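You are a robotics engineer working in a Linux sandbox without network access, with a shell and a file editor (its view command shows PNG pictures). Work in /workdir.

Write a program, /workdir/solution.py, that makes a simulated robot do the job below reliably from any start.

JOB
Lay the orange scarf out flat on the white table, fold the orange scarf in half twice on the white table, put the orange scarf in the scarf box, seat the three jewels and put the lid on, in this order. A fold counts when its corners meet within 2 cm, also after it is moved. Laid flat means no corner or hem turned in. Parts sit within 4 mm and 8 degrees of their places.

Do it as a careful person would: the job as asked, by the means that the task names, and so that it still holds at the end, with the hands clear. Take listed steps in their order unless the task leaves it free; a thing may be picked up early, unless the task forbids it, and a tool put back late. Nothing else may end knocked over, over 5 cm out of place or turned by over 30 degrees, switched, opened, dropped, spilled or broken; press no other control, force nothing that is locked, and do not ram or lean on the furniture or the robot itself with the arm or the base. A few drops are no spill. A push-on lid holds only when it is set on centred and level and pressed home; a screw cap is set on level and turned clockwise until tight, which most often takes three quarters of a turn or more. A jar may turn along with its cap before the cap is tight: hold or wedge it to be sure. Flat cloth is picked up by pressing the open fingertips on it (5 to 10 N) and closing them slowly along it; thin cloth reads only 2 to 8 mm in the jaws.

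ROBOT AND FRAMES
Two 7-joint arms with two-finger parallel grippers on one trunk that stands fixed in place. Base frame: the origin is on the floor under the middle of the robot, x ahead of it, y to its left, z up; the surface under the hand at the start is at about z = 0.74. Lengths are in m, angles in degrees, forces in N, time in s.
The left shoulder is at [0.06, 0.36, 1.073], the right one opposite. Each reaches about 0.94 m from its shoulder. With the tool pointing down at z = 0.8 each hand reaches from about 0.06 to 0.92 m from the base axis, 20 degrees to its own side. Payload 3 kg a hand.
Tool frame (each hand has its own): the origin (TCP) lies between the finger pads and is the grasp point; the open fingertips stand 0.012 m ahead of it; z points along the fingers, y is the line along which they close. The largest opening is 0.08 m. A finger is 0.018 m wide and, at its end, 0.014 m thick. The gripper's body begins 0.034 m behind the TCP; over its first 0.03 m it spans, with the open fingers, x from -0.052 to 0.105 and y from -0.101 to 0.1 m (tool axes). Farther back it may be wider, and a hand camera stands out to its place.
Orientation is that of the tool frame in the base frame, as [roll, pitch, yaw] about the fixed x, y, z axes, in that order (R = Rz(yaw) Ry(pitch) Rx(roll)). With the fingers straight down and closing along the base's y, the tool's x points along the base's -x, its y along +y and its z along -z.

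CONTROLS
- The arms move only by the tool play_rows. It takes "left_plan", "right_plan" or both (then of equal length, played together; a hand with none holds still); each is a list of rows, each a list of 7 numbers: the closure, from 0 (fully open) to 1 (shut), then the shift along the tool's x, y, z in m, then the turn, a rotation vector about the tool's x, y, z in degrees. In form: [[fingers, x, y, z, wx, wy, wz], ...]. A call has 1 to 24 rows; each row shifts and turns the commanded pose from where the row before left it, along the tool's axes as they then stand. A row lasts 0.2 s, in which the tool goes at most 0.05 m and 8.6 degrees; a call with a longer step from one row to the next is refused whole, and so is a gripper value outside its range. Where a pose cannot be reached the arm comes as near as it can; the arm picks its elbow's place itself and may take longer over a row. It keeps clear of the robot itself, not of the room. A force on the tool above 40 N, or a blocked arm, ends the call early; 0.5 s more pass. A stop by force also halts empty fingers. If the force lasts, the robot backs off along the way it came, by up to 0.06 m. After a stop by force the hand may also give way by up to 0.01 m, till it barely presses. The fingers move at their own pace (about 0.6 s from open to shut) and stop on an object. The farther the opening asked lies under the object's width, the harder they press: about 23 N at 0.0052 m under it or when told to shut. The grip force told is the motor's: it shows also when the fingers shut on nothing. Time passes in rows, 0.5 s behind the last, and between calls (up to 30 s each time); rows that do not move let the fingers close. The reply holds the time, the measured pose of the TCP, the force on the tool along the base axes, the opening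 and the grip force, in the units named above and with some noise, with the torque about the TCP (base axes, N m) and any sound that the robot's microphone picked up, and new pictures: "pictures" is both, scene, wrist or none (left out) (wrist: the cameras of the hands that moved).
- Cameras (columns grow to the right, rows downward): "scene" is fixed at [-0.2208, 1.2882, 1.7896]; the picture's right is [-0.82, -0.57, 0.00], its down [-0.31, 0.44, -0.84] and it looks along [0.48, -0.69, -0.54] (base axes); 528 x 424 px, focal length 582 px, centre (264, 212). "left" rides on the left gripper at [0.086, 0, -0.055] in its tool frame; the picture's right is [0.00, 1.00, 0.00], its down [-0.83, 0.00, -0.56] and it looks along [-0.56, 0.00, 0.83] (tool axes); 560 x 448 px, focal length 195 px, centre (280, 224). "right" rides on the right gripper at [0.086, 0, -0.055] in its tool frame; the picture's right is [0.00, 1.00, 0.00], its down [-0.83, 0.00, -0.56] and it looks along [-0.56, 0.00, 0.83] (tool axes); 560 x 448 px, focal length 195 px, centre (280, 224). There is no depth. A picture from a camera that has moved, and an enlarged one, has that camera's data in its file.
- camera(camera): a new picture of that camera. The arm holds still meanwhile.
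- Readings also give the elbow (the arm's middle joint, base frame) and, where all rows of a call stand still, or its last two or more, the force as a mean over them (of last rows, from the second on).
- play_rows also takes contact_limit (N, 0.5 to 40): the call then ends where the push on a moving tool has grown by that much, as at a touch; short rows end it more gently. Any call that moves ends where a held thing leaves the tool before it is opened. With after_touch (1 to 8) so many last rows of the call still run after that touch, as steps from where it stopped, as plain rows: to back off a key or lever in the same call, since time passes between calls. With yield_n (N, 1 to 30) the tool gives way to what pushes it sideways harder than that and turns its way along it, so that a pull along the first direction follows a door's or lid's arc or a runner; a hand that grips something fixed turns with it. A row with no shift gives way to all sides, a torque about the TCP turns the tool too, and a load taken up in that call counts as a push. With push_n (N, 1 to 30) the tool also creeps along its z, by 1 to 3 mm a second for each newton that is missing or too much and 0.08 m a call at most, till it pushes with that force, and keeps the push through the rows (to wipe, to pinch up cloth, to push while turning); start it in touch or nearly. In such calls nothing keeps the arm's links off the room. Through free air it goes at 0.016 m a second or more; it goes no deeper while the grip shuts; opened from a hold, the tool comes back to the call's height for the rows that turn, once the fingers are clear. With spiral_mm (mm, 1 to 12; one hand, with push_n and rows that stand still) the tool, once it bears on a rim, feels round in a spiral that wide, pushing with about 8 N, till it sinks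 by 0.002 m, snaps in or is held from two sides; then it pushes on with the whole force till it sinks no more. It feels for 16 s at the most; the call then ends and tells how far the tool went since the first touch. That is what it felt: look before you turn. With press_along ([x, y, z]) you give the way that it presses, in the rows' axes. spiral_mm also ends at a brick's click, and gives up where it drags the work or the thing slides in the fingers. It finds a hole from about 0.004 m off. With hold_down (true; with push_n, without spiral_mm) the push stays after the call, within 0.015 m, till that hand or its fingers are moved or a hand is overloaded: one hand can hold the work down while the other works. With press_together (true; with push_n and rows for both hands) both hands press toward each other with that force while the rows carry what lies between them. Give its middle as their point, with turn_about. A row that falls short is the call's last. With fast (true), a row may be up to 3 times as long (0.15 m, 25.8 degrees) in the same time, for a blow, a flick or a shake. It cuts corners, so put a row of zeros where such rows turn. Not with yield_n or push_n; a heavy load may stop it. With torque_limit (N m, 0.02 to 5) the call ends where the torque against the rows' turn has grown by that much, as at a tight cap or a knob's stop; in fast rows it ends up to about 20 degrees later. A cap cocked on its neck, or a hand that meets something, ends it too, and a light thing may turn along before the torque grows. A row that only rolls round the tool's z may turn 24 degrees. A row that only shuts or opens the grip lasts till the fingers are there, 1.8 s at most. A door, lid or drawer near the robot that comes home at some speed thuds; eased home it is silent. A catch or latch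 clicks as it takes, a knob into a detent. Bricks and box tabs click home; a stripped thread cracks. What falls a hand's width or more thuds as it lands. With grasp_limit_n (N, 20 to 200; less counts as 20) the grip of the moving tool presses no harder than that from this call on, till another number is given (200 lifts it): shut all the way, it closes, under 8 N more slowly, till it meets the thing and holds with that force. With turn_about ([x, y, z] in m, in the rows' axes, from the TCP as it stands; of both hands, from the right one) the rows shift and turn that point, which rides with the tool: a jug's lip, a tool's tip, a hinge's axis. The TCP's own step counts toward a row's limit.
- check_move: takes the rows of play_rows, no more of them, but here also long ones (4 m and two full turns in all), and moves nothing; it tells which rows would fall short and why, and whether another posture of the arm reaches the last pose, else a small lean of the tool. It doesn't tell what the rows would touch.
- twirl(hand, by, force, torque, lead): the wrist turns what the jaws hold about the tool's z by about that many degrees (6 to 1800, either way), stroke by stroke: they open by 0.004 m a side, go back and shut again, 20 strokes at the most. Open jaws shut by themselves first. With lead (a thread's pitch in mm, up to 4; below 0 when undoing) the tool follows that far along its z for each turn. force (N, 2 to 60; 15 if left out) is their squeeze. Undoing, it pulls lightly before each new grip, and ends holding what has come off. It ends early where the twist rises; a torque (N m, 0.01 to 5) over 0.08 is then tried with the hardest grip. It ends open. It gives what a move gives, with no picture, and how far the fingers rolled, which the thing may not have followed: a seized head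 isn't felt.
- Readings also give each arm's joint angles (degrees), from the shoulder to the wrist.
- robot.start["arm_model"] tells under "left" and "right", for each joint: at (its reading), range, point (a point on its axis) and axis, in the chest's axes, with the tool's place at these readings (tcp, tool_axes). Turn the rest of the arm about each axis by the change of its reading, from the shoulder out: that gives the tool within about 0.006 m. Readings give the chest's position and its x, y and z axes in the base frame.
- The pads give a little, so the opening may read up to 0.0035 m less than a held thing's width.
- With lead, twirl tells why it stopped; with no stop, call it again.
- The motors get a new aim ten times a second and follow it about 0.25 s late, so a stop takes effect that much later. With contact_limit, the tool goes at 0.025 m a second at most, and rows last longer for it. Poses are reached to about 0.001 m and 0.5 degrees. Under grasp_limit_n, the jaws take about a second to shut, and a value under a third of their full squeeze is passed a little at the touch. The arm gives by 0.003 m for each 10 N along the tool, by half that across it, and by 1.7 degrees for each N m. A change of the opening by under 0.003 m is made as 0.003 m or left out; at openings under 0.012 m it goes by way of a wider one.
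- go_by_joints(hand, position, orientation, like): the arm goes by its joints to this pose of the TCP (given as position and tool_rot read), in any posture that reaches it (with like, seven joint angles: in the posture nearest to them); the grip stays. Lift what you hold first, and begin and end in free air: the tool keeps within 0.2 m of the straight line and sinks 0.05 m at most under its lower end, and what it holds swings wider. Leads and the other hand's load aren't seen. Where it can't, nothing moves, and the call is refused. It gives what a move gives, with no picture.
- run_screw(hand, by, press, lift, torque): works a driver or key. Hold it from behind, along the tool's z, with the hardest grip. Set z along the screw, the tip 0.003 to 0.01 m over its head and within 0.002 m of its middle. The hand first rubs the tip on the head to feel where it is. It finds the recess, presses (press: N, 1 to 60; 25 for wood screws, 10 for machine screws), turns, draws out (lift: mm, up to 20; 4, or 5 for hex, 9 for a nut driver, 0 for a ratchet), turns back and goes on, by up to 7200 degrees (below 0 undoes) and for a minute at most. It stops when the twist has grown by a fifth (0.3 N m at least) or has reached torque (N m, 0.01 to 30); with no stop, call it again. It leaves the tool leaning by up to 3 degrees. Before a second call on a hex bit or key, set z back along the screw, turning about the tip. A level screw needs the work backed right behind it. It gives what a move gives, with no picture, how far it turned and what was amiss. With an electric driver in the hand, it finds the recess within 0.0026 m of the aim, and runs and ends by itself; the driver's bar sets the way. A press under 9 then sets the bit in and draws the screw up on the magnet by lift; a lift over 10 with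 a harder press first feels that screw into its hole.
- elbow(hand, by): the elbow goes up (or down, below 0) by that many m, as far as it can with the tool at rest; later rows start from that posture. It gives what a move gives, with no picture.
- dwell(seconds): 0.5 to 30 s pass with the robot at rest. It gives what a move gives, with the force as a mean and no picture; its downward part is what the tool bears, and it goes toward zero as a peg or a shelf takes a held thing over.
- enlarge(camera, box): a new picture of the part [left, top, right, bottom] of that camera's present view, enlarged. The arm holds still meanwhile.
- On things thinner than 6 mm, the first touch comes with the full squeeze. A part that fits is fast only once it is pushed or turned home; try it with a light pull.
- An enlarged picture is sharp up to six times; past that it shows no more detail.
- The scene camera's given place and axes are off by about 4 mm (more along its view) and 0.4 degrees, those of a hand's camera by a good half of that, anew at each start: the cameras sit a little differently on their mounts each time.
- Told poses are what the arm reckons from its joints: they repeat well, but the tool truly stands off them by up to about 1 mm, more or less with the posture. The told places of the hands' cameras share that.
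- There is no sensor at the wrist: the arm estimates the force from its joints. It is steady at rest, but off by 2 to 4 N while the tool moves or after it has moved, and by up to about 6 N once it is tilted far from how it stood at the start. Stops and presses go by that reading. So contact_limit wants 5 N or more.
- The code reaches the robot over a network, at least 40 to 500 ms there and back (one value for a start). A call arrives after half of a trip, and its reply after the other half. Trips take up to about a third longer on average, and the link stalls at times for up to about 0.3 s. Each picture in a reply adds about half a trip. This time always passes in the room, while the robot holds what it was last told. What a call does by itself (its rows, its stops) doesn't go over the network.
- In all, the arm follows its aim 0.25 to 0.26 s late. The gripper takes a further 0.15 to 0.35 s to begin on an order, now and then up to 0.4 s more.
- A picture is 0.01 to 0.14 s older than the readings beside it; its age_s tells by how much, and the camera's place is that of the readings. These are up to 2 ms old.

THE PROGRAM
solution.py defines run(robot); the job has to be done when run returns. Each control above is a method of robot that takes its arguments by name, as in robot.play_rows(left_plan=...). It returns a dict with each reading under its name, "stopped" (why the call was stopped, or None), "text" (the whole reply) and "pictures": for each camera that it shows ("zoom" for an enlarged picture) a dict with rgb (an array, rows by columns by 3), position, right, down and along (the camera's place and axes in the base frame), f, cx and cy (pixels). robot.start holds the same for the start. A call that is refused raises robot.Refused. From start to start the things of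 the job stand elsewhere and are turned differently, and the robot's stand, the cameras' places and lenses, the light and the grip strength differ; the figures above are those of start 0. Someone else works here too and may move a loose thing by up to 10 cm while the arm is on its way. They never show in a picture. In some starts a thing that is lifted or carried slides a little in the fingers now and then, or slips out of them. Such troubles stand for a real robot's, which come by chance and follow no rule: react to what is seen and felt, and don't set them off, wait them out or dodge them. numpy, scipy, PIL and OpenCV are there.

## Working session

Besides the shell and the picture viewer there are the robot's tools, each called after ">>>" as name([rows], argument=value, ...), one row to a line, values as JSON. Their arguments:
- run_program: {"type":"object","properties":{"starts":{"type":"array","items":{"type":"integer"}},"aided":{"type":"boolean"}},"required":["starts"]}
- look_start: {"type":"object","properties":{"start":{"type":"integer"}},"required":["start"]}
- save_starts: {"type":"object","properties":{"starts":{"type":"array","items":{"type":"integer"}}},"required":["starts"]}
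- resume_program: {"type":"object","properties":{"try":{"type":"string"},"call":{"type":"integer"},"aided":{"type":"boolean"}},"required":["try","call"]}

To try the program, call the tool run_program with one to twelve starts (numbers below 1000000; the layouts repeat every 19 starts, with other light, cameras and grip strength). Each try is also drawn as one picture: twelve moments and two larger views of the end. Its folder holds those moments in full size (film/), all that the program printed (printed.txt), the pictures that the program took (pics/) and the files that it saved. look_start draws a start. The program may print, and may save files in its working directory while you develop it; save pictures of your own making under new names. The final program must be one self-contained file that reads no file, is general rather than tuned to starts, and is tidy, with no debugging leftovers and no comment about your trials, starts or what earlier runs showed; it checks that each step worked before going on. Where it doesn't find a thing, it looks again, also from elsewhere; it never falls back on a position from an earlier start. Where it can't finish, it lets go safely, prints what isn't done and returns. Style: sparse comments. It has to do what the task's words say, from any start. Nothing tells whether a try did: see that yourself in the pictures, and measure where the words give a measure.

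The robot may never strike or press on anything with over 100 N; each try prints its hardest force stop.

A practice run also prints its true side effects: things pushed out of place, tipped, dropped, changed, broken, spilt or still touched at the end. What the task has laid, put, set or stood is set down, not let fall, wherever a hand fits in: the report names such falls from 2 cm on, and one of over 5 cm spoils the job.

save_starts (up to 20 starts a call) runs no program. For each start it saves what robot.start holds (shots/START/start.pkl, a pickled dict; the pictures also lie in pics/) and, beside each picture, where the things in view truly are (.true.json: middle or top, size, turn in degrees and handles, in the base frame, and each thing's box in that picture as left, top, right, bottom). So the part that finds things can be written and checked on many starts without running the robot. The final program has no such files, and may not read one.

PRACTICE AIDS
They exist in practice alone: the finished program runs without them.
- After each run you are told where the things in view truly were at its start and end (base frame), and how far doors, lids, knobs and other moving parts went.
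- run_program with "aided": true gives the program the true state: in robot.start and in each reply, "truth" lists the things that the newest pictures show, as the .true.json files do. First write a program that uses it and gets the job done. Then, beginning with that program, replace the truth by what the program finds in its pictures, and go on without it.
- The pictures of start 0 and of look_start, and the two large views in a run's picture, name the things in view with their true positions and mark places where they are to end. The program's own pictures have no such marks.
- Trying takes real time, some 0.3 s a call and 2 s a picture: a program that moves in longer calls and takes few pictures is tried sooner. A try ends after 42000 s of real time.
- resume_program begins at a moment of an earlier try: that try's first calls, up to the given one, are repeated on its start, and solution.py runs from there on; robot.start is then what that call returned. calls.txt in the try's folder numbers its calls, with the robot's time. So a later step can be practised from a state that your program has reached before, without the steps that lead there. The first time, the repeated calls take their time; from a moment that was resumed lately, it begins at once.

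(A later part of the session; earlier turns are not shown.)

```bash
cd /workdir; cat src/c_table.py
```

```text
# ---------------------------------------------------------------- the table and the rigid things

class Bench:
    """Keeps track of what is on the table, and moves the jewels and the lid."""

    WORK_SIZE = np.array([0.46, 0.43])

    def __init__(self, rig):
        self.rig = rig
        self.table = self.edge = self.box = self.lid = self.work = None
        self.jewels, self.held, self.seated, self.closed = {}, {}, [], False
        self.cloth = np.zeros((0, 2))
        self.surveys = 0

    def survey(self, hands=HANDS):
        """Looks over the table with the free hands, each time from other places."""
        rig = self.rig
        for _ in range(3):
            x, y, z = ((0.54, 0.4, 1.18), (0.5, 0.33, 1.25), (0.58, 0.47, 1.2))[self.surveys % 3]
            self.surveys += 1
            rig.play({hand: dict(z=max(rig.pose[hand][2], 0.9)) for hand in hands},
                     {hand: dict(xy=(x, y * SIDE[hand]), z=z, yaw=0, lean=0, roll=0, gap=OPEN) for hand in hands})
            views = [rig.look(hand) for hand in hands]
            if self.table is None:
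                self.edge = 0.42 + np.mean([table_border(view, Frame((0.42, 0.8 * view.origin[1])), 0.25, 0.2) for view in views])
                end = -0.6 + table_border(views[1], Frame((self.edge + 0.25, -0.6), 90), 0.25, 0.36)
                self.table = Frame(np.array([self.edge, end]) + 0.009 + np.array(TABLE_SIZE) / 2)
            rig.play({hands[0]: dict(y=0.0), **{hand: dict(xy=(0.36, -0.6), z=1.05) for hand in hands[1:]}})
            views.insert(0, rig.look(hands[0]))
            found = {}
            for view in views:
                found.update({name: (frame, view) for name, frame in find_cuboids(view, self.table).items()})
            if 'box' in found and self.box:
                self.box = Frame(found['box'][0].xy, nearest(found['box'][0].yaw, self.box.yaw, 180))
            elif 'box' in found:
                self.box = turned_to_insert(*found['box'][::-1])
            if 'lid' in found:
                self.lid = found['lid'][0]
            if all(name in found or hand not in hands for name, hand in (('box', 'left'), ('lid', 'right'))):
                break
        if self.box is None or self.lid is None:
            raise Trouble('the box or the lid was not found')
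        self.note_small_things(views)
        D.log('survey', self.edge, self.table.xy, 'box', self.box.xy, self.box.yaw, D.true('box'), 'lid', self.lid.xy, self.lid.yaw, D.true('lid'), {n: p.round(3).tolist() for n, p in self.jewels.items()})  #D

    def in_sight(self, view, grid):
        """Which places of the table are not hidden by the box or the lid."""
        pixels = view.pixel(raised(grid, TABLE + 0.016))
        return np.all([frame.distance(view.on_level(pixels, z), size) > 0.004
                       for frame, size, top in ((self.box, BOX_SIZE, BOX_TOP), (self.lid, LID_SIZE, LID_TOP))
                       for z in (TABLE, top)], 0)

    def note_small_things(self, views):
        step = 0.0015
        grid = self.table.grid(TABLE_SIZE, step)
        sightings, cloth = [], np.zeros(grid.shape[:2], bool)
        for view in views:
            for name, points in find_jewels(view, grid, step, allowed=self.in_sight(view, grid)).items():
                sightings.append((-abs(points[:, 1].mean() - view.origin[1]), name, points.mean(0)))
            cloth |= cloth_mask(view.sample(raised(grid, TABLE + 0.005)), step)
        self.jewels = {name: xy for name, xy in self.jewels.items()
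                       if self.level(xy) > TABLE or min(abs(xy[1] - view.origin[1]) for view in views) > 0.3}
        self.jewels.update({name: xy for _, name, xy in sorted(sightings, key=lambda s: s[0]) if name not in self.seated})
        self.cloth = grid[::4, ::4][cloth[::4, ::4]]

    def level(self, xy):
        """The height of what a jewel would lie on at a place."""
        if self.box.distance(xy, BOX_SIZE) < 0:
            return INSERT_TOP if self.box.local(xy)[1] > 0.078 else TABLE + 0.014
        return LID_TOP if self.lid.distance(xy, LID_SIZE) < 0 else TABLE

    def room(self, points, but=None, within=(0, 0)):
        """The distance from points to the nearest thing; to the rim of the box or the lid if within lies inside it."""
        gaps = [frame.distance(points, size) * np.sign(frame.distance(within, size))
                for name, frame, size in (('box', self.box, BOX_SIZE), ('lid', self.lid, LID_SIZE)) if name != but]
        gaps += [span(points, xy) - WIDTH[name] * 0.6 for name, xy in self.jewels.items() if name != but]
        if len(self.cloth) and but != 'scarf' and self.box.distance(within, BOX_SIZE) > 0:
            gaps.append(cKDTree(self.cloth).query(points)[0])
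        return np.min(gaps, 0)

    def finger_room(self, xy, yaw, gap, but):
        across = np.array([-0.016, 0, 0, 0.016]) + gap / 2 * np.array([-1, -1, 1, 1])
        return self.room(Frame(xy, yaw).at(np.array([[-0.01], [0.01]]), across), but, xy).min()

    def choose_work_area(self):
        """The strip of the table on which the scarf is handled: beside the box, as central as may be."""
        depth, width = self.WORK_SIZE
        outline = self.box.border(BOX_SIZE)
        box_limit = outline[outline[:, 0] < self.edge + depth, 1].min(initial=1) - width / 2
        lid_limit = self.lid.border(LID_SIZE)[:, 1].max() + width / 2
        lane = min(box_limit - 0.002, np.clip(lid_limit + 0.002, 0.0, 0.07))
        self.rig.travel('left', (self.edge + 0.12, lane), 1.13, 0)
        self.edge += table_border(self.rig.look('left'), Frame((self.edge, lane)), 0.5, 0.04)
        self.work = Frame((self.edge + depth / 2, lane))
        D.log('work', self.work.xy, self.edge)  #D

    def in_the_way(self):
        names = [name for name, xy in self.jewels.items() if self.work.distance(xy, self.WORK_SIZE) < 0.025]
        return ['lid'] * bool(self.work.distance(self.lid.border(LID_SIZE), self.WORK_SIZE).min() < -0.008) + names

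    def free_spot(self, name, wish, hands, keep_out=False):
        """The free place nearest the wished one, within the reach of these hands; None if there is none."""
        spots = self.table.grid(TABLE_SIZE, 0.015).reshape(-1, 2)
        spots = spots[np.all([reaches(hand, spots, -0.04) for hand in hands], 0)]
        if name == 'lid':
            shapes = [(yaw, Frame((0, 0), yaw).grid(LID_SIZE + 0.02, 0.025).reshape(-1, 2)) for yaw in (self.lid.yaw, 0, 90)]
        else:
            shapes = [(0, np.array([radius * toward(yaw) for yaw in range(0, 360, 30) for radius in (0.02, 0.05)]))]
        options = []
        for yaw, shape in shapes:
            points = spots[:, None] + shape
            fits = (self.table.distance(points, TABLE_SIZE) < -0.003) & (self.room(points, name) > 0.018)
            if keep_out:
                fits &= self.work.distance(points, self.WORK_SIZE) > 0.005
            options += [Frame(xy, yaw) for xy in spots[fits.all(1)]]
        return min(options, key=lambda frame: span(frame.xy, wish), default=None)

    def grip_yaw(self, hand, name, xy, turn=None):
        """The yaw that leaves the fingers the most room round a jewel, and that room."""
        easy = easy_yaw(hand, xy) + 30 * SIDE[hand]
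        yaws = easy + np.arange(-90, 90, 15) if turn is None else nearest(turn, easy, 90) + np.array([-90, 0, 90]) * SIDE[hand]
        leeway = 135 if reaches(hand, xy) else 46
        options = [(yaw, self.finger_room(xy, yaw, WIDTH[name] + 0.016, name)) for yaw in yaws
                   if abs(yaw - heading(xy - shoulder(hand)) + 0.3 * (leeway - 46) * SIDE[hand]) < leeway]
        return max(options, key=lambda option: min(option[1], 0.015) - 2e-5 * abs(option[0] - easy))

    def close_look(self, hand, name, xy):
        """A jewel's middle and turn, seen from straight above."""
        floor, yaw = self.level(xy), self.grip_yaw(hand, name, xy)[0]
        if not reaches(hand, xy + CAMERA_OFFSET * toward(yaw)):
            yaw = easy_yaw(hand, xy) - 60 * SIDE[hand]
        self.rig.travel(hand, xy + CAMERA_OFFSET * toward(yaw), floor + 0.125, yaw, WIDTH[name] + 0.016)
        view = self.rig.look(hand, around=raised(xy, floor), radius=0.05)
        grid = Frame(xy).grid((0.1, 0.1), 0.0004)
        points = find_jewels(view, grid, 0.0004, floor, floor > TABLE or self.in_sight(view, grid)).get(name)
        D.log('close', name, None if points is None else points.mean(0), None if points is None else rectangle(points, 0)[0].yaw, D.true(name))  #D
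        if points is None:
            raise Trouble(f'the {name} is not where it was')
        return Frame(points.mean(0), rectangle(points, 0)[0].yaw)

    def make_way(self, hand):
        if self.rig.gap[OTHER[hand]] > 0.001:
            self.rig.park(OTHER[hand])

    def take_jewel(self, hand, name, lean=0):
        self.make_way(hand)
        for _ in range(3):
            guess = self.jewels[name]
            jewel = self.close_look(hand, name, guess)
            self.jewels[name] = jewel.xy
            if span(jewel.xy, guess) < 0.015:
                break
        yaw = self.grip_yaw(hand, name, jewel.xy, jewel.yaw if name == 'square brooch' else None)[0]
        floor = self.level(jewel.xy)
        height = TIP + (DEPTH[name] if floor == TABLE else 0.003)
        self.rig.play({hand: dict(within_reach(hand, jewel.xy, floor + height, yaw, lean), z=floor + 0.11)},
                      {hand: dict(z=floor + height + 0.03)})
        self.grip(hand, name, jewel.xy, floor, height)

    def grip(self, hand, name, xy, floor, height):
        """Grips a thing with the tool's middle at this height over what it lies on, and lifts it."""
        rig = self.rig
        if rig.play({hand: dict(xy=xy, z=floor + height), 'step': 0.005}, contact_limit=12):
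            raise Trouble(f'the fingers met something above the {name}')
        rig.play({hand: dict(gap=0)}, {'rows': 1})
        D.log('grip', name, rig.width[hand], rig.pose[hand], D.true(name))  #D
        if not -0.006 < rig.width[hand] - WIDTH[name] < 0.003:
            raise Trouble(f'the {name} was missed')
        self.jewels.pop(name, None)
        self.held[hand] = (name, height)
        rig.play({hand: dict(z=floor + height + 0.012), 'step': 0.006}, {hand: dict(z=floor + height + CARRY), 'step': 0.03})

    def has(self, hand):
        return hand in self.held and self.rig.width[hand] > WIDTH[self.held[hand][0]] / 2

    def carry(self, hand, xy, yaw):
        self.rig.play({hand: dict(xy=xy, yaw=yaw), 'step': 0.04})
        if not self.has(hand):
            raise Trouble('something slipped from the fingers')

    def lower(self, hand, xy, yaw, first, last):
        """Lowers what a hand holds, from the first height on slowly, till it touches; tells whether it did."""
        self.rig.play({hand: dict(xy=xy, yaw=yaw, z=first), 'step': 0.02}, {'rows': 1})
        touched = self.rig.play({hand: dict(xy=xy, yaw=yaw, z=last), 'step': 0.002}, contact_limit=6)
        if not self.has(hand):
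            raise Trouble('something slipped from the fingers')
        return bool(touched)

    def release(self, hand):
        name, _ = self.held.pop(hand)
        z = self.rig.pose[hand][2]
        self.rig.play({hand: dict(gap=WIDTH[name] + 0.008)}, {'rows': 2}, {hand: dict(z=z + 0.03), 'step': 0.015})

    def set_down(self, hand, spot):
        name, height = self.held[hand]
        if spot is None:
            raise Trouble(f'there is no free place for the {name}')
        yaw = nearest(spot.yaw, self.rig.pose[hand][3], 180) if name == 'lid' else self.rig.pose[hand][3]
        yaw = nearest(yaw, easy_yaw(hand, spot.xy), 180)
        self.carry(hand, spot.xy, yaw)
        if not self.lower(hand, spot.xy, yaw, TABLE + height + 0.015, TABLE + height - 0.007):
            self.rig.rise(hand, TABLE + height + CARRY)
            raise Trouble(f'the {name} did not touch the table')
        if name == 'lid':
            self.lid = spot
        else:
            self.jewels[name] = spot.xy
        self.release(hand)
        D.log('set down', name, spot.xy)  #D

    def measure(self, hand, frame, size, top, yaw, z=1.0):
        """The place of the box or the lid, seen from above it."""
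        self.rig.travel(hand, frame.xy, z, yaw)
        view = self.rig.look(hand)
        frame = fit_cuboid(view, frame, size, top)
        if frame is None:
            raise Trouble('the box or the lid is not where it was')
        return frame, view

    def take_lid(self, hand):
        self.make_way(hand)
        yaw = nearest(self.lid.yaw, easy_yaw(hand, self.lid.xy), 180)
        self.lid, _ = self.measure(hand, self.lid, LID_SIZE, LID_TOP, yaw)
        D.log('lid', self.lid.xy, self.lid.yaw, D.true('lid'))  #D
        height = LID_TOP - TABLE + TIP + 0.005
        self.rig.play({hand: dict(xy=self.lid.xy, yaw=nearest(self.lid.yaw, yaw, 180), lean=0, roll=0,
                                  z=TABLE + height + 0.03, gap=0.045)})
        self.grip(hand, 'lid', self.lid.xy, TABLE, height)

    def take_lid_again(self, hand):
        """Feels for the lid under the hand, wherever it rests, and takes it by its knob."""
        rig, height = self.rig, LID_TOP - TABLE + TIP + 0.005
        rig.go(hand, gap=0.06)
        rig.play({hand: dict(z=LID_TOP + TIP - 0.003), 'step': 0.004}, contact_limit=8)
        self.grip(hand, 'lid', rig.pose[hand][:2], rig.pose[hand][2] + 0.005 - height, height)

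    def let_go(self, hand):
        """Sets down the jewel or the lid in a hand, if there is one, and lifts the hand clear."""
        rig = self.rig
        if hand in self.held and not self.has(hand):
            name, _ = self.held.pop(hand)
            if name != 'lid':
                self.jewels[name] = rig.pose[hand][:2]
            elif self.box.distance(rig.pose[hand], BOX_SIZE) < 0.19:
                self.take_lid_again(hand)
        if hand in self.held:
            name, height = self.held[hand]
            rig.rise(hand, TABLE + height + CARRY)
            self.set_down(hand, self.free_spot(name, rig.pose[hand][:2], [hand]))
        rig.play({hand: dict(gap=min(OPEN, rig.width[hand] + 0.012))}, {'rows': 2}, grasp_limit_n=200)
        rig.rise(hand, 0.9)

    def move(self, hand, name, spot):
        if spot is None:
            raise Trouble(f'there is no free place for the {name}')
        if name == 'lid':
            self.take_lid(hand)
        else:
            self.take_jewel(hand, name)
        self.set_down(hand, spot)

    def clear_with_left(self):
        """Takes the jewels that lie free in the work area to beside the box."""
        for name in self.in_the_way():
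            if name != 'lid' and reaches('left', self.jewels[name], 0.04) and self.grip_yaw('left', name, self.jewels[name])[1] > 0.008:
                spot = self.free_spot(name, (self.edge, self.box.xy[1] + 0.1), ['left'], True)
                if spot:
                    self.move('left', name, spot)

    def next_to_clear(self):
        """The next thing that the right hand can take out of the work area, and where to."""
        for name in self.in_the_way():
            spot = self.free_spot(name, self.lid.xy if name == 'lid' else (self.edge, self.work.xy[1] - 0.3), ['right'], True)
            if spot and (name == 'lid' or reaches('right', self.jewels[name], 0.07)):
                return name, spot
        return None

    def clear_with_right(self):
        """Takes the lid and the other jewels out of the work area while the scarf is held aside."""
        for _ in range(4):
            try:
                self.survey(['right'])
                self.cloth = self.cloth[:0]
                while errand := self.next_to_clear():
                    self.move('right', *errand)
                return self.rig.park('right')
            except Trouble as trouble:
                print(f'Trying again: {trouble}.')
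                D.trouble(trouble, self.rig)  #D
                self.let_go('right')
        raise Trouble('the work area could not be cleared')

    def calibrate(self, hand, frame, size, top):
        """Finds how a hand's camera sits on its mount, from views of the box's or the lid's outline."""
        self.rig.park(OTHER[hand])
        views = []
        for turn, z in ((80, 1.0), (0, 1.12), (-80, 1.0)):
            frame, view = self.measure(hand, frame, size, top, easy_yaw(hand, frame.xy) + turn * SIDE[hand], z)
            views.append((view, rim_pixels(view, frame, size, top, 0.005)))
        doubt = np.array([0.003] * 3 + [0.006] * 3 + [0.0005] * 2)

        def errors(v):
            parts = [v[:8] / doubt * 0.0005]
            for view, rim in views:
                view.set_mount(v[:6])
                parts.append(rim_errors(view, rim, Frame(v[8:10], v[10]), size + v[6:8]))
            return np.concatenate(parts)

        fit = least_squares(errors, [0] * 8 + [*frame.xy, frame.yaw], loss='soft_l1', f_scale=0.0005,
                            x_scale=[*doubt, 0.003, 0.003, 0.5])
        D.log('calib', hand, (fit.x * 1000).round(1), np.median(np.abs(fit.fun)) * 1000, D.true('box' if top == BOX_TOP else 'lid'))  #D
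        if np.median(np.abs(fit.fun)) > 0.0008:
            raise Trouble('the box or the lid moved while it was measured')
        self.rig.mount[hand] = fit.x[:6]
        return Frame(fit.x[8:10], fit.x[10])

    def prepare(self):
        self.survey()
        if self.work is None:
            self.lid = self.calibrate('right', self.lid, LID_SIZE, LID_TOP)
            self.box = self.calibrate('left', self.box, BOX_SIZE, BOX_TOP)
            self.choose_work_area()

    def bring_to_left(self, name):
        """Sees to it that a thing lies on the bare table where the left hand gets at it."""
        if name != 'lid' and name not in self.jewels:
            raise Trouble(f'the {name} was not found')
        xy = self.lid.xy if name == 'lid' else self.jewels[name]
        if not reaches('left', xy, -0.02) and xy[1] < 0:
            self.move('right', name, self.free_spot(name, (self.edge + 0.15, 0.0), HANDS))
        elif name != 'lid' and (self.level(xy) > TABLE or not reaches('left', xy)):
            self.move('left', name, self.free_spot(name, (self.edge, xy[1]), ['left']))
        self.rig.park('right')

    def lid_in_hand(self):
        """How far the lid has slid along the left hand's fingers and how far it has turned, by the ribbons on its top."""
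        pose, view = self.rig.pose['left'], self.rig.look('left', FULL)
        across, near = np.arange(-0.025, 0.025, 0.0002), np.arange(-0.09, -0.04, 0.004)
        lines = []
        for turn, places in ((0, near), (90, np.r_[near, -near])):
            points = Frame(pose, pose[3] + turn).at(places[:, None], across)
            green = view.sample(raised(points, pose[2] - self.held['left'][1] + LID_TOP - TABLE))[..., 1]
            dark, bright = np.percentile(green, (20, 80), axis=1, keepdims=True)
            ribbon = np.clip(2.5 * (green - dark) / (bright - dark + 1) - 0.75, 0, 1) + 1e-6
            lines.append([*theilslopes(ribbon @ across / ribbon.sum(1), places)[:2], np.median(ribbon.sum(1)) * 0.0002])
        slopes, offsets, widths = np.transpose(lines)
        D.log('ribbon', np.degrees(slopes), offsets, widths, D.true('lid'), pose)  #D
        if np.ptp(slopes) > 0.03 or np.abs(widths - RIBBON).max() > 0.003:
            raise Trouble('the lid hangs askew in the fingers')
        shift = (CAMERA_OFFSET - offsets[1]) * RIBBON / widths.mean() - CAMERA_OFFSET
        return shift - np.clip(shift, -0.001, 0.001), np.degrees(slopes.mean())

    def insert(self, name, xy, yaw, rim):
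        """Puts what the left hand holds into its place; it feels for the pocket if a jewel stays on the rim."""
        rig = self.rig
        on_rim = rim + self.held['left'][1]
        self.carry('left', xy, yaw)
        if name == 'lid':
            shift, turn = self.lid_in_hand()
            xy, yaw = xy - shift * toward(yaw), yaw - turn
        self.lower('left', xy, yaw, on_rim + 0.007, on_rim - DEPTH[name] - 0.003)
        rig.look('left', around=raised(xy, rim), radius=0.05 if name != 'lid' else 0.3); D.log('insert', name, xy, rig.pose['left'], on_rim - rig.pose['left'][2], D.true(name), D.true('box'))  #D
        if name != 'lid' and on_rim - rig.pose['left'][2] < DEPTH[name] - 0.003:
            rig.play({'left': {}, 'rows': 3}, push_n=8, spiral_mm=3.5)
            rig.look('left', around=raised(xy, rim), radius=0.05 if name != 'lid' else 0.3); D.log('spiral', name, rig.pose['left'], on_rim - rig.pose['left'][2], D.true(name), D.true('box'))  #D
        if on_rim - rig.pose['left'][2] < (0.011 if name == 'lid' else 0.003) or not self.has('left'):
            raise Trouble(f'the {name} did not go into its place')
        self.release('left')

    def press_home(self, name, rim, force):
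        """Presses with shut fingers on what is under the left hand; tells by its height whether it is home."""
        rig = self.rig
        home = rim - DEPTH[name] + HEIGHT[name] + TIP
        rig.play({'left': dict(z=home + DEPTH[name] + 0.01)}, {'left': dict(gap=0.002)}, {'left': dict(z=home + DEPTH[name] + 0.002)})
        rig.play({'left': {}, 'rows': 14}, push_n=force)
        error = rig.pose['left'][2] - home
        rig.play({'left': dict(z=home + DEPTH[name] + 0.015), 'step': 0.015})
        rig.look('left', around=raised(rig.pose['left'][:2], rim), radius=0.05 if name != 'lid' else 0.3); D.log('pressed', name, error, D.true(name), D.true('box'))  #D
        return -0.005 < error < 0.0025

    def seat(self, name):
        self.bring_to_left(name)
        yaw = nearest(self.box.yaw + 90, easy_yaw('left', self.box.xy), 180)
        self.box, _ = self.measure('left', self.box, BOX_SIZE, BOX_TOP, yaw, 0.98)
        pocket, yaw, lean = self.box.at(*POCKETS[name]), nearest(self.box.yaw + 90, yaw, 180), 0
        if not reaches('left', pocket):
            away = heading(pocket - shoulder('left'))
            yaw, lean = nearest(yaw, away, 90) if name == 'square brooch' else away, 8
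        D.log('box', self.box.xy, self.box.yaw, D.true('box'))  #D
        self.take_jewel('left', name, lean)
        self.insert(name, pocket, yaw, INSERT_TOP)
        self.jewels[name] = self.rig.pose['left'][:2]
        if not self.press_home(name, INSERT_TOP, 6):
            raise Trouble(f'the {name} is not seated')
        del self.jewels[name]
        self.seated.append(name)

    def close_box(self):
        self.bring_to_left('lid')
        yaw = nearest(self.box.yaw, easy_yaw('left', self.box.xy), 180)
        self.box, _ = self.measure('left', self.box, BOX_SIZE, BOX_TOP, yaw)
        self.take_lid('left')
        self.insert('lid', self.box.xy, nearest(self.box.yaw, yaw, 180), BOX_TOP)
        if not self.press_home('lid', BOX_TOP, 18):
            self.take_lid_again('left')
            raise Trouble('the lid is not home')
        self.closed = True
```

```bash
cd /workdir; cat dev/s.py | head -40; python3 dev/s.py 041 112,113,115,116,122,123 'watch|apex|placed|packed|Trying|ribbon|Done|CAP|taut|trail|hung' 190
```

```text
# s.py run starts(comma|all) regex [width] [maxtrouble]: compact log
import sys,re,glob
run,starts,pat=sys.argv[1:4]; W=int(sys.argv[4]) if len(sys.argv)>4 else 130; MT=int(sys.argv[5]) if len(sys.argv)>5 else 3
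ds=sorted(glob.glob(f'/workdir/runs/{run}_start*'),key=lambda d:int(d.split('start')[-1]))
for d in ds:
    k=d.split('start')[-1]
    if starts!='all' and k not in starts.split(','): continue
    print('==',k); n=0; last=None
    for l in open(d+'/log.txt'):
        l=l.strip(); n+='TROUBLE' in l
        if n>MT: print('...'); break
        if not re.search(pat,l): continue
        if 'K' not in pat[-1:]: l=re.sub(r' T \[\[.*\]\] ',' ',l)
        l=re.sub(r'(?<![0-9])0\.(\d)',r'.\1',l).replace(', ',',').replace("'",'').replace('"','')
        for a,b in (('out of reach,approached as far as the arm can','OOR'),(' (1 is at the shoulder)',''),('; the commanded pose is now the measured one',''),('   TEXT ',''),('run,fold_and_pack,',''),(' (the readings are from after the stop)',''),('the force on the tool passed its limit at','force'),('left','L'),('right','R')): l=l.replace(a,b)
        key=re.sub(r'[\d.]','',l)[:22]
        if 'OOR' in l and key==last: continue
        last=key; print(l[:W])
== 112
Trying again: the ring was missed.
120|6 watch .207 sides [218,133,325,99] miss [3,19,33,42] -38 .2 d [69,87,93,94,146,157]
183|24 trail [.5705,-.1651] 63.7051 .2354 .31 d [36,183,193,204,212,382]
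200|30 trail [.5755,-.1531] 61.0917 .289 .31 d [36,182,192,193,199,369]
217|37 trail [.5805,-.1491] 64.13 .2955 .3 d [37,182,186,192,194,363]
235|44 taut .3816 .46 .4583 {L: .0028,R: .0016}
252|50 apex [.6705,-.1151] 50.3439 .3009 -175.1145 .3016 .38 d [22,180,203,309,313,414]
274|58 taut .25 .28 .2795 {L: .002,R: .0016}
290|62 watch .951 sides [354,324,320,365] miss [12,7,0,5] 4 .91 d [317,327,348,350,464,483]
307|64 watch .916 sides [343,322,344,324] miss [0,0,5,4] 0 .94 d [332,342,344,349,477,489]
335|68 hung .12 d [332,343,345,347,474,492]
356|71 watch 1.006 sides [346,349,351,352] miss [4,1,4,4] 0 .97 d [342,346,349,351,482,499]
373|73 watch .95 sides [344,329,351,334] miss [0,0,5,3] -1 .97 d [341,345,350,352,483,498]
405|79 placed [[.6157,.035,.7613],[.6243,-.2844,.7626]] [[21,58,7,70,6,78,-66],[5,48,6,90,-12,74,-76]] .49 d [32,40,335,338,339,339]
418|81 watch .514 sides [360,173,348,177] miss [5,2,4,0] 3 .5 d [10,12,340,341,343,344]
444|85 watch .487 sides [176,336,176,333] miss [0,3,1,2] 0 .5 d [7,16,339,340,349,350]
478|92 placed [[.6151,.063,.7618],[.6215,-.0776,.7621]] [[11,53,12,82,12,68,-71],[10,53,13,82,10,68,-72]] .25 d [4,7,36,37,37,37]
493|93 watch .264 sides [179,178,179,178] miss [1,2,1,4] 2 .25 d [3,8,9,9,9,11]
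508|95 watch .257 sides [176,183,182,177] miss [31,1,3,4] 44 .26 d [5,8,8,12,12,15]
532|100 hung [0,36,10,77,3,41,-111] .1 d [2,5,7,7,9,10]
547|102 packed 31453 0 [-.0895,-.1245] [.0955,.0565] [175,183,172,177] [4,0,6,6] .25 d [4,8,11,13,13,13]
713|112 ribbon [.2767,.1728] [-.0001,-.0055] [.0232,.0231] ([.758,.257,.824],-163.0,0) [.7571,.256,.8388,16.7995,-.1,.3]
Done.
== 113
107|6 watch .2 sides [217,126,247,99] miss [0,9,33,3] -8 .18 d [82,92,105,110,151,168]
135|15 trail [.51,-.1435] 62.2347 .2375 .32 d [33,198,229,230,258,428]
151|20 trail [.51,-.1365] 56.8305 .2734 .33 d [34,196,225,229,255,421]
170|28 taut .4013 .46 .4168 {L: .0026,R: .0024}
181|32 apex [.643,-.0775] 45.1592 .2972 -179.317 .3055 .47 d [34,286,295,301,327,409]
203|40 taut .25 .28 .2805 {L: .0022,R: .0022}
220|44 watch .993 sides [348,352,343,348] miss [8,6,7,8] 2 .96 d [332,342,344,350,470,497]
239|47 watch .936 sides [349,328,344,328] miss [1,0,8,4] -1 .96 d [336,343,345,352,474,498]
269|52 placed [[.6132,.0696,.7613],[.6122,-.25,.762]] [[3,59,28,77,-12,76,-58],[10,47,3,91,-10,73,-73]] .49 d [36,39,331,334,338,344]
281|54 watch .511 sides [359,172,348,179] miss [9,2,3,0] 0 .49 d [9,19,334,336,343,345]
304|59 watch .48 sides [179,335,172,327] miss [0,8,1,1] 0 .5 d [6,17,334,336,349,351]
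334|66 placed [[.6159,.07,.7622],[.6225,-.0715,.7623]] [[10,53,14,83,10,68,-71],[9,54,15,81,9,69,-70]] .25 d [6,15,26,27,33,34]
346|67 watch .259 sides [175,179,180,173] miss [0,2,1,7] 3 .25 d [3,6,7,18,19,20]
361|71 watch .249 sides [169,179,184,176] miss [32,1,4,7] 44 .26 d [3,6,8,24,25,25]
384|78 hung [22,5,-23,122,-16,28,-55] .1 d [5,5,8,12,14,15]
400|81 packed 33335 0 [-.0885,-.1075] [.1015,.0845] [187,181,189,171] [0,18,0,3] .26 d [2,5,7,22,22,24]
532|91 ribbon [.2983,.5501] [-.0003,-.0027] [.0229,.0237] ([.564,.309,.821],158.0,0) [.5648,.3089,.8372,-21.9002,-.1,.1]
Done.
== 115
77|4 watch .219 sides [257,129,222,109] miss [10,24,35,8] -15 .19 d [74,76,103,118,130,148]
140|22 trail [.557,-.0782] 59.2783 .2487 .38 d [49,222,226,227,238,444]
161|28 taut .42 .46 .4601 {L: .0028,R: .0019}
176|34 apex [.62,.0568] 57.1739 .3166 -163.7549 .3305 .44 d [34,235,256,287,319,453]
192|40 taut .25 .28 .28 {L: .0028,R: .0019}
212|45 watch .512 sides [529,199,212,227] miss [41,0,1,2] 40 .5 d [31,314,315,325,343,485]
242|54 trail [.585,-.0832] 88.8356 .1814 .29 d [35,163,185,266,276,430]
257|60 taut .42 .46 .4571 {L: .0031,R: .0025}
268|65 apex [.621,-.0082] 45.7826 .2686 -178.4823 .2922 .36 d [22,183,203,275,276,364]
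284|71 taut .25 .28 .2493 {L: .0025,R: .0025}
301|75 watch .916 sides [355,303,321,365] miss [11,9,0,11] 5 .89 d [292,310,349,351,454,465]
318|78 watch .919 sides [348,323,341,328] miss [0,0,12,7] 0 .94 d [307,342,345,350,467,483]
345|83 hung .12 d [308,342,347,347,467,482]
368|86 watch 1.001 sides [350,351,349,346] miss [0,4,14,7] 0 .96 d [318,345,347,353,474,489]
384|88 watch .945 sides [351,331,346,331] miss [0,1,13,6] 0 .96 d [317,345,347,354,474,489]
408|91 hung .13 d [312,344,346,348,470,483]
430|94 watch 1.007 sides [351,354,348,348] miss [1,4,14,6] 0 .97 d [320,345,349,354,475,491]
444|95 watch .965 sides [351,348,345,328] miss [0,3,12,6] 1 .96 d [317,346,347,354,474,490]
470|98 hung .12 d [314,346,347,348,474,483]
493|100 watch 1.004 sides [349,354,352,344] miss [0,3,13,6] 3 .96 d [325,345,351,354,478,495]
508|102 watch .95 sides [353,333,348,326] miss [0,1,11,6] 0 .98 d [324,348,351,353,480,492]
534|105 hung .12 d [320,344,346,348,473,486]
558|107 watch 1.013 sides [351,355,351,349] miss [1,3,13,7] 1 .97 d [325,347,350,354,478,494]
573|109 watch .947 sides [354,331,349,326] miss [0,1,12,6] 0 .98 d [324,348,351,352,480,491]
602|113 placed [[.6054,.1882,.7624],[.6084,-.135,.7622]] [[9,48,8,90,-5,72,-71],[11,49,10,87,1,71,-71]] .49 d [31,40,320,328,334,339]
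613|114 watch .515 sides [358,173,349,180] miss [8,2,0,0] 0 .5 d [12,13,324,333,337,346]
641|117 watch .48 sides [177,332,176,327] miss [0,4,0,4] 0 .5 d [8,9,333,338,341,346]
672|121 placed [[.6129,.0691,.7622],[.6199,-.07,.762]] [[9,52,15,84,9,67,-71],[9,54,15,82,9,69,-71]] .26 d [5,11,25,27,32,35]
688|122 watch .262 sides [181,176,180,177] miss [1,3,2,7] 4 .26 d [4,5,7,7,9,11]
703|125 watch .247 sides [172,183,181,174] miss [34,2,4,8] 43 .26 d [6,11,12,13,16,17]
727|129 hung [16,23,-25,98,-7,37,-52] .1 d [3,5,6,6,7,8]
741|132 packed 31542 0 [-.0835,-.1315] [.1015,.0535] [180,164,183,177] [5,0,2,4] .25 d [3,6,9,11,12,13]
892|139 ribbon [.0796,-.273] [-.0009,-.0031] [.0225,.0228] ([.716,.373,.823],82.0,0) [.7161,.374,.8391,-97.5003,-.2,.1]
Done.
== 116
68|4 watch .245 sides [210,158,259,93] miss [12,19,41,16] -1 .2 d [59,75,104,106,113,132]
136|25 trail [.6243,-.0492] 80.0417 .2779 .28 d [62,72,88,220,230,292]
159|34 taut .3316 .46 .3852 {L: .0028,R: .0034}
177|41 apex [.6173,-.0122] 49.9507 .2716 -171.4488 .3256 .37 d [47,258,274,279,316,411]
204|52 taut .25 .28 .2786 {L: .0023,R: .0022}
225|56 watch .767 sides [308,228,337,382] miss [15,5,0,19] 10 .74 d [173,331,334,344,410,416]
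260|65 trail [.4533,-.0592] 34.2181 .2903 .4 d [116,140,212,301,302,436]
279|72 taut .42 .46 .458 {L: .0023,R: .0022}
290|76 apex [.6493,-.0272] 44.3862 .3073 179.0559 .2918 .5 d [42,278,318,338,342,450]
311|83 taut .25 .28 .2797 {L: .0022,R: .002}
329|86 watch .995 sides [353,356,340,345] miss [5,7,18,1] 1 .96 d [317,333,339,354,471,478]
346|89 watch .936 sides [353,328,346,325] miss [0,0,16,3] 0 .96 d [327,340,340,354,479,483]
374|92 hung .13 d [330,336,339,350,478,479]
393|96 watch 1.023 sides [353,354,353,354] miss [1,2,12,3] 0 .97 d [338,345,345,354,486,491]
410|97 watch .951 sides [353,330,353,330] miss [0,0,12,3] 0 .99 d [338,344,345,354,486,490]
438|101 hung .13 d [332,339,341,350,478,484]
457|104 watch 1.025 sides [353,355,353,355] miss [1,2,10,2] 0 1.0 d [341,346,346,354,487,493]
473|106 watch .952 sides [354,329,351,329] miss [0,0,10,2] 0 .99 d [340,346,346,354,488,492]
506|111 placed [[.613,.1454,.7614],[.6134,-.1794,.7622]] [[7,50,13,86,-1,72,-70],[8,49,9,87,-3,73,-71]] .5 d [23,38,335,339,343,345]
519|112 watch .514 sides [358,175,355,175] miss [5,1,0,0] 0 .51 d [5,12,339,343,344,348]
547|115 watch .487 sides [175,332,177,339] miss [0,2,2,4] 0 .5 d [2,9,344,346,347,349]
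579|120 placed [[.6219,.0688,.7611],[.6266,-.0704,.7621]] [[8,55,17,81,7,69,-69],[9,55,15,80,8,69,-70]] .26 d [3,8,24,25,27,30]
592|121 watch .265 sides [182,177,177,181] miss [1,3,1,8] 3 .26 d [2,3,3,5,5,8]
608|123 watch .254 sides [177,174,186,182] miss [6,33,3,4] -43 .26 d [2,4,6,25,25,25]
634|128 hung [11,30,-14,86,8,36,-91] .09 d [3,3,5,18,19,20]
646|131 packed 31731 0 [-.0975,-.1095] [.0855,.0715] [180,170,179,180] [9,4,0,2] .26 d [3,5,5,15,18,19]
Trying again: the ring is not seated.
900|145 ribbon [.014,.1965] [-.0001,-.002] [.0226,.0228] ([.69,.376,.822],-130.0,0) [.6898,.376,.8383,-130.4986,.4,.2]
Done.
== 122
61|3 watch .228 sides [220,137,208,109] miss [3,9,8,10] -17 .21 d [71,91,112,116,118,142]
118|19 trail [.7055,.0092] 77.5215 .2447 .32 d [98,101,220,278,290,321]
131|24 taut .3503 .46 .3337 {L: .002,R: .0017}
142|28 apex [.6785,.0342] 34.6987 .2372 170.2383 .3226 .45 d [124,159,242,278,309,366]
161|35 taut .25 .28 .2202 {L: .0026,R: .0017}
178|39 watch .735 sides [238,335,271,358] miss [5,5,0,7] 0 .71 d [151,252,330,338,347,447]
214|50 trail [.6325,-.0348] 76.3669 .235 .34 d [61,172,233,235,275,420]
232|57 taut .4158 .46 .4556 {L: .0026,R: .0032}
243|62 apex [.6365,-.0118] 50.687 .2158 -168.1005 .3244 .33 d [44,105,132,145,176,219]
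Trying again: the second corner was not pinched.
243|62 TROUBLE the second corner was not pinched [lay_flat,open_out,take_apex] {L: [.591,.17,1.1,.401,.2,.3],R: [.482,-.163,.78,.2,.2,.0]} {L: .08,R: .0032}
269|65 watch .329 sides [216,142,288,252] miss [3,19,54,21] -21 .34 d [44,105,145,148,183,224]
297|76 trail [.6905,.0332] 57.1491 .295 .23 d [61,138,165,252,253,311]
312|83 taut .3297 .46 .3587 {L: .0038,R: .0017}
324|86 apex [.6325,.1362] 47.1864 .2893 170.7712 .3933 .32 d [27,71,76,295,299,323]
343|93 taut .25 .28 .2783 {L: .0023,R: .0017}
366|96 watch .997 sides [351,350,341,352] miss [1,5,3,13] 2 .96 d [331,339,344,347,466,496]
382|97 watch .947 sides [353,328,347,333] miss [0,3,7,13] 0 .97 d [338,343,345,349,476,495]
406|100 hung .13 d [331,336,341,347,466,491]
424|103 watch 1.015 sides [352,352,352,352] miss [0,4,8,11] 0 .98 d [342,345,348,351,479,500]
440|105 watch .944 sides [349,329,351,328] miss [0,0,8,11] 0 .97 d [343,344,346,352,480,499]
467|108 hung .12 d [337,337,344,348,471,494]
484|110 watch 1.016 sides [351,353,352,351] miss [0,3,8,10] 0 .97 d [343,345,349,352,480,501]
500|112 watch .945 sides [352,327,350,329] miss [0,0,8,9] -1 .97 d [342,345,349,351,480,500]
532|117 placed [[.6145,.2168,.7623],[.621,-.1051,.7622]] [[7,47,7,90,-3,72,-75],[1,57,26,79,-11,75,-62]] .5 d [38,42,338,342,343,343]
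544|118 watch .512 sides [358,175,352,176] miss [2,4,7,0] 1 .5 d [10,13,339,343,343,347]
567|121 watch .481 sides [177,331,178,329] miss [0,2,3,7] 0 .5 d [13,15,336,340,343,347]
598|124 placed [[.6178,.0677,.7618],[.6262,-.0709,.7622]] [[10,53,14,82,10,68,-71],[10,54,14,80,9,70,-71]] .26 d [12,14,34,35,37,39]
610|125 watch .27 sides [183,179,184,178] miss [5,4,0,5] 3 .26 d [8,11,12,13,13,14]
625|128 watch .255 sides [178,182,179,176] miss [34,2,3,2] 44 .26 d [10,13,14,16,16,20]
648|132 hung [15,31,-27,85,39,49,-147] .1 d [4,5,6,8,9,12]
662|134 packed 32682 0 [-.0945,-.1325] [.0965,.0535] [179,178,184,182] [10,2,1,11] .26 d [12,12,13,14,22,23]
Trying again: the square brooch was missed.
Trying again: stopped in row 7 (R hand): the held thing L the tool.
Trying again: stopped in row 8 (L hand): the held thing L the tool.
...
== 123
67|4 watch .235 sides [239,150,223,121] miss [28,44,30,20] -16 .19 d [70,86,114,116,151,164]
135|24 trail [.574,-.0116] 54.4866 .2814 .26 d [55,133,181,187,227,356]
152|30 taut .3783 .46 .4039 {L: .0023,R: .0021}
165|35 apex [.613,.0214] 45.5721 .2527 -178.0153 .2959 .4 d [47,212,232,243,275,402]
182|42 taut .25 .28 .2274 {L: .0018,R: .0021}
204|46 watch .941 sides [366,346,314,350] miss [7,20,30,8] 3 .9 d [238,308,338,343,400,459]
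221|49 watch .894 sides [366,325,319,329] miss [0,15,30,7] -1 .92 d [248,318,344,344,414,466]
250|53 hung .11 d [319,337,345,347,473,477]
271|57 watch .999 sides [352,352,342,347] miss [2,5,2,3] 2 .96 d [341,344,348,352,476,502]
289|59 watch .944 sides [353,335,342,328] miss [0,2,3,4] 0 .97 d [340,346,348,353,478,502]
322|66 placed [[.6093,.2032,.7617],[.6195,-.118,.7605]] [[10,48,7,89,-6,74,-72],[2,55,23,81,-9,75,-64]] .49 d [26,39,337,339,341,342]
336|67 watch .508 sides [357,174,349,176] miss [7,0,3,0] 2 .5 d [6,12,338,339,342,343]
365|73 watch .485 sides [174,332,179,332] miss [0,4,1,4] -1 .49 d [5,13,342,343,346,347]
398|80 placed [[.6157,.0718,.7617],[.6228,-.0727,.762]] [[9,53,14,83,9,68,-71],[9,54,15,81,9,69,-70]] .25 d [4,13,32,34,35,36]
411|82 watch .261 sides [179,177,180,176] miss [0,5,1,4] 4 .25 d [1,6,7,12,12,14]
428|87 watch .249 sides [172,178,182,176] miss [31,0,2,4] 43 .26 d [6,8,12,12,12,15]
452|92 hung [40,9,-38,117,36,38,-152] .1 d [0,5,5,11,12,15]
467|96 packed 30248 0 [-.0955,-.1185] [.0895,.0615] [164,175,177,176] [1,0,2,7] .26 d [7,9,9,13,14,16]
Trying again: stopped in row 15 (L hand): the held thing L the tool.
698|114 ribbon [-.0319,-.23] [-.0006,-.0042] [.0234,.0237] ([.622,.392,.825],-86.0,0) [.622,.3926,.8404,-85.599,-.2,-.3]
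Done.
```

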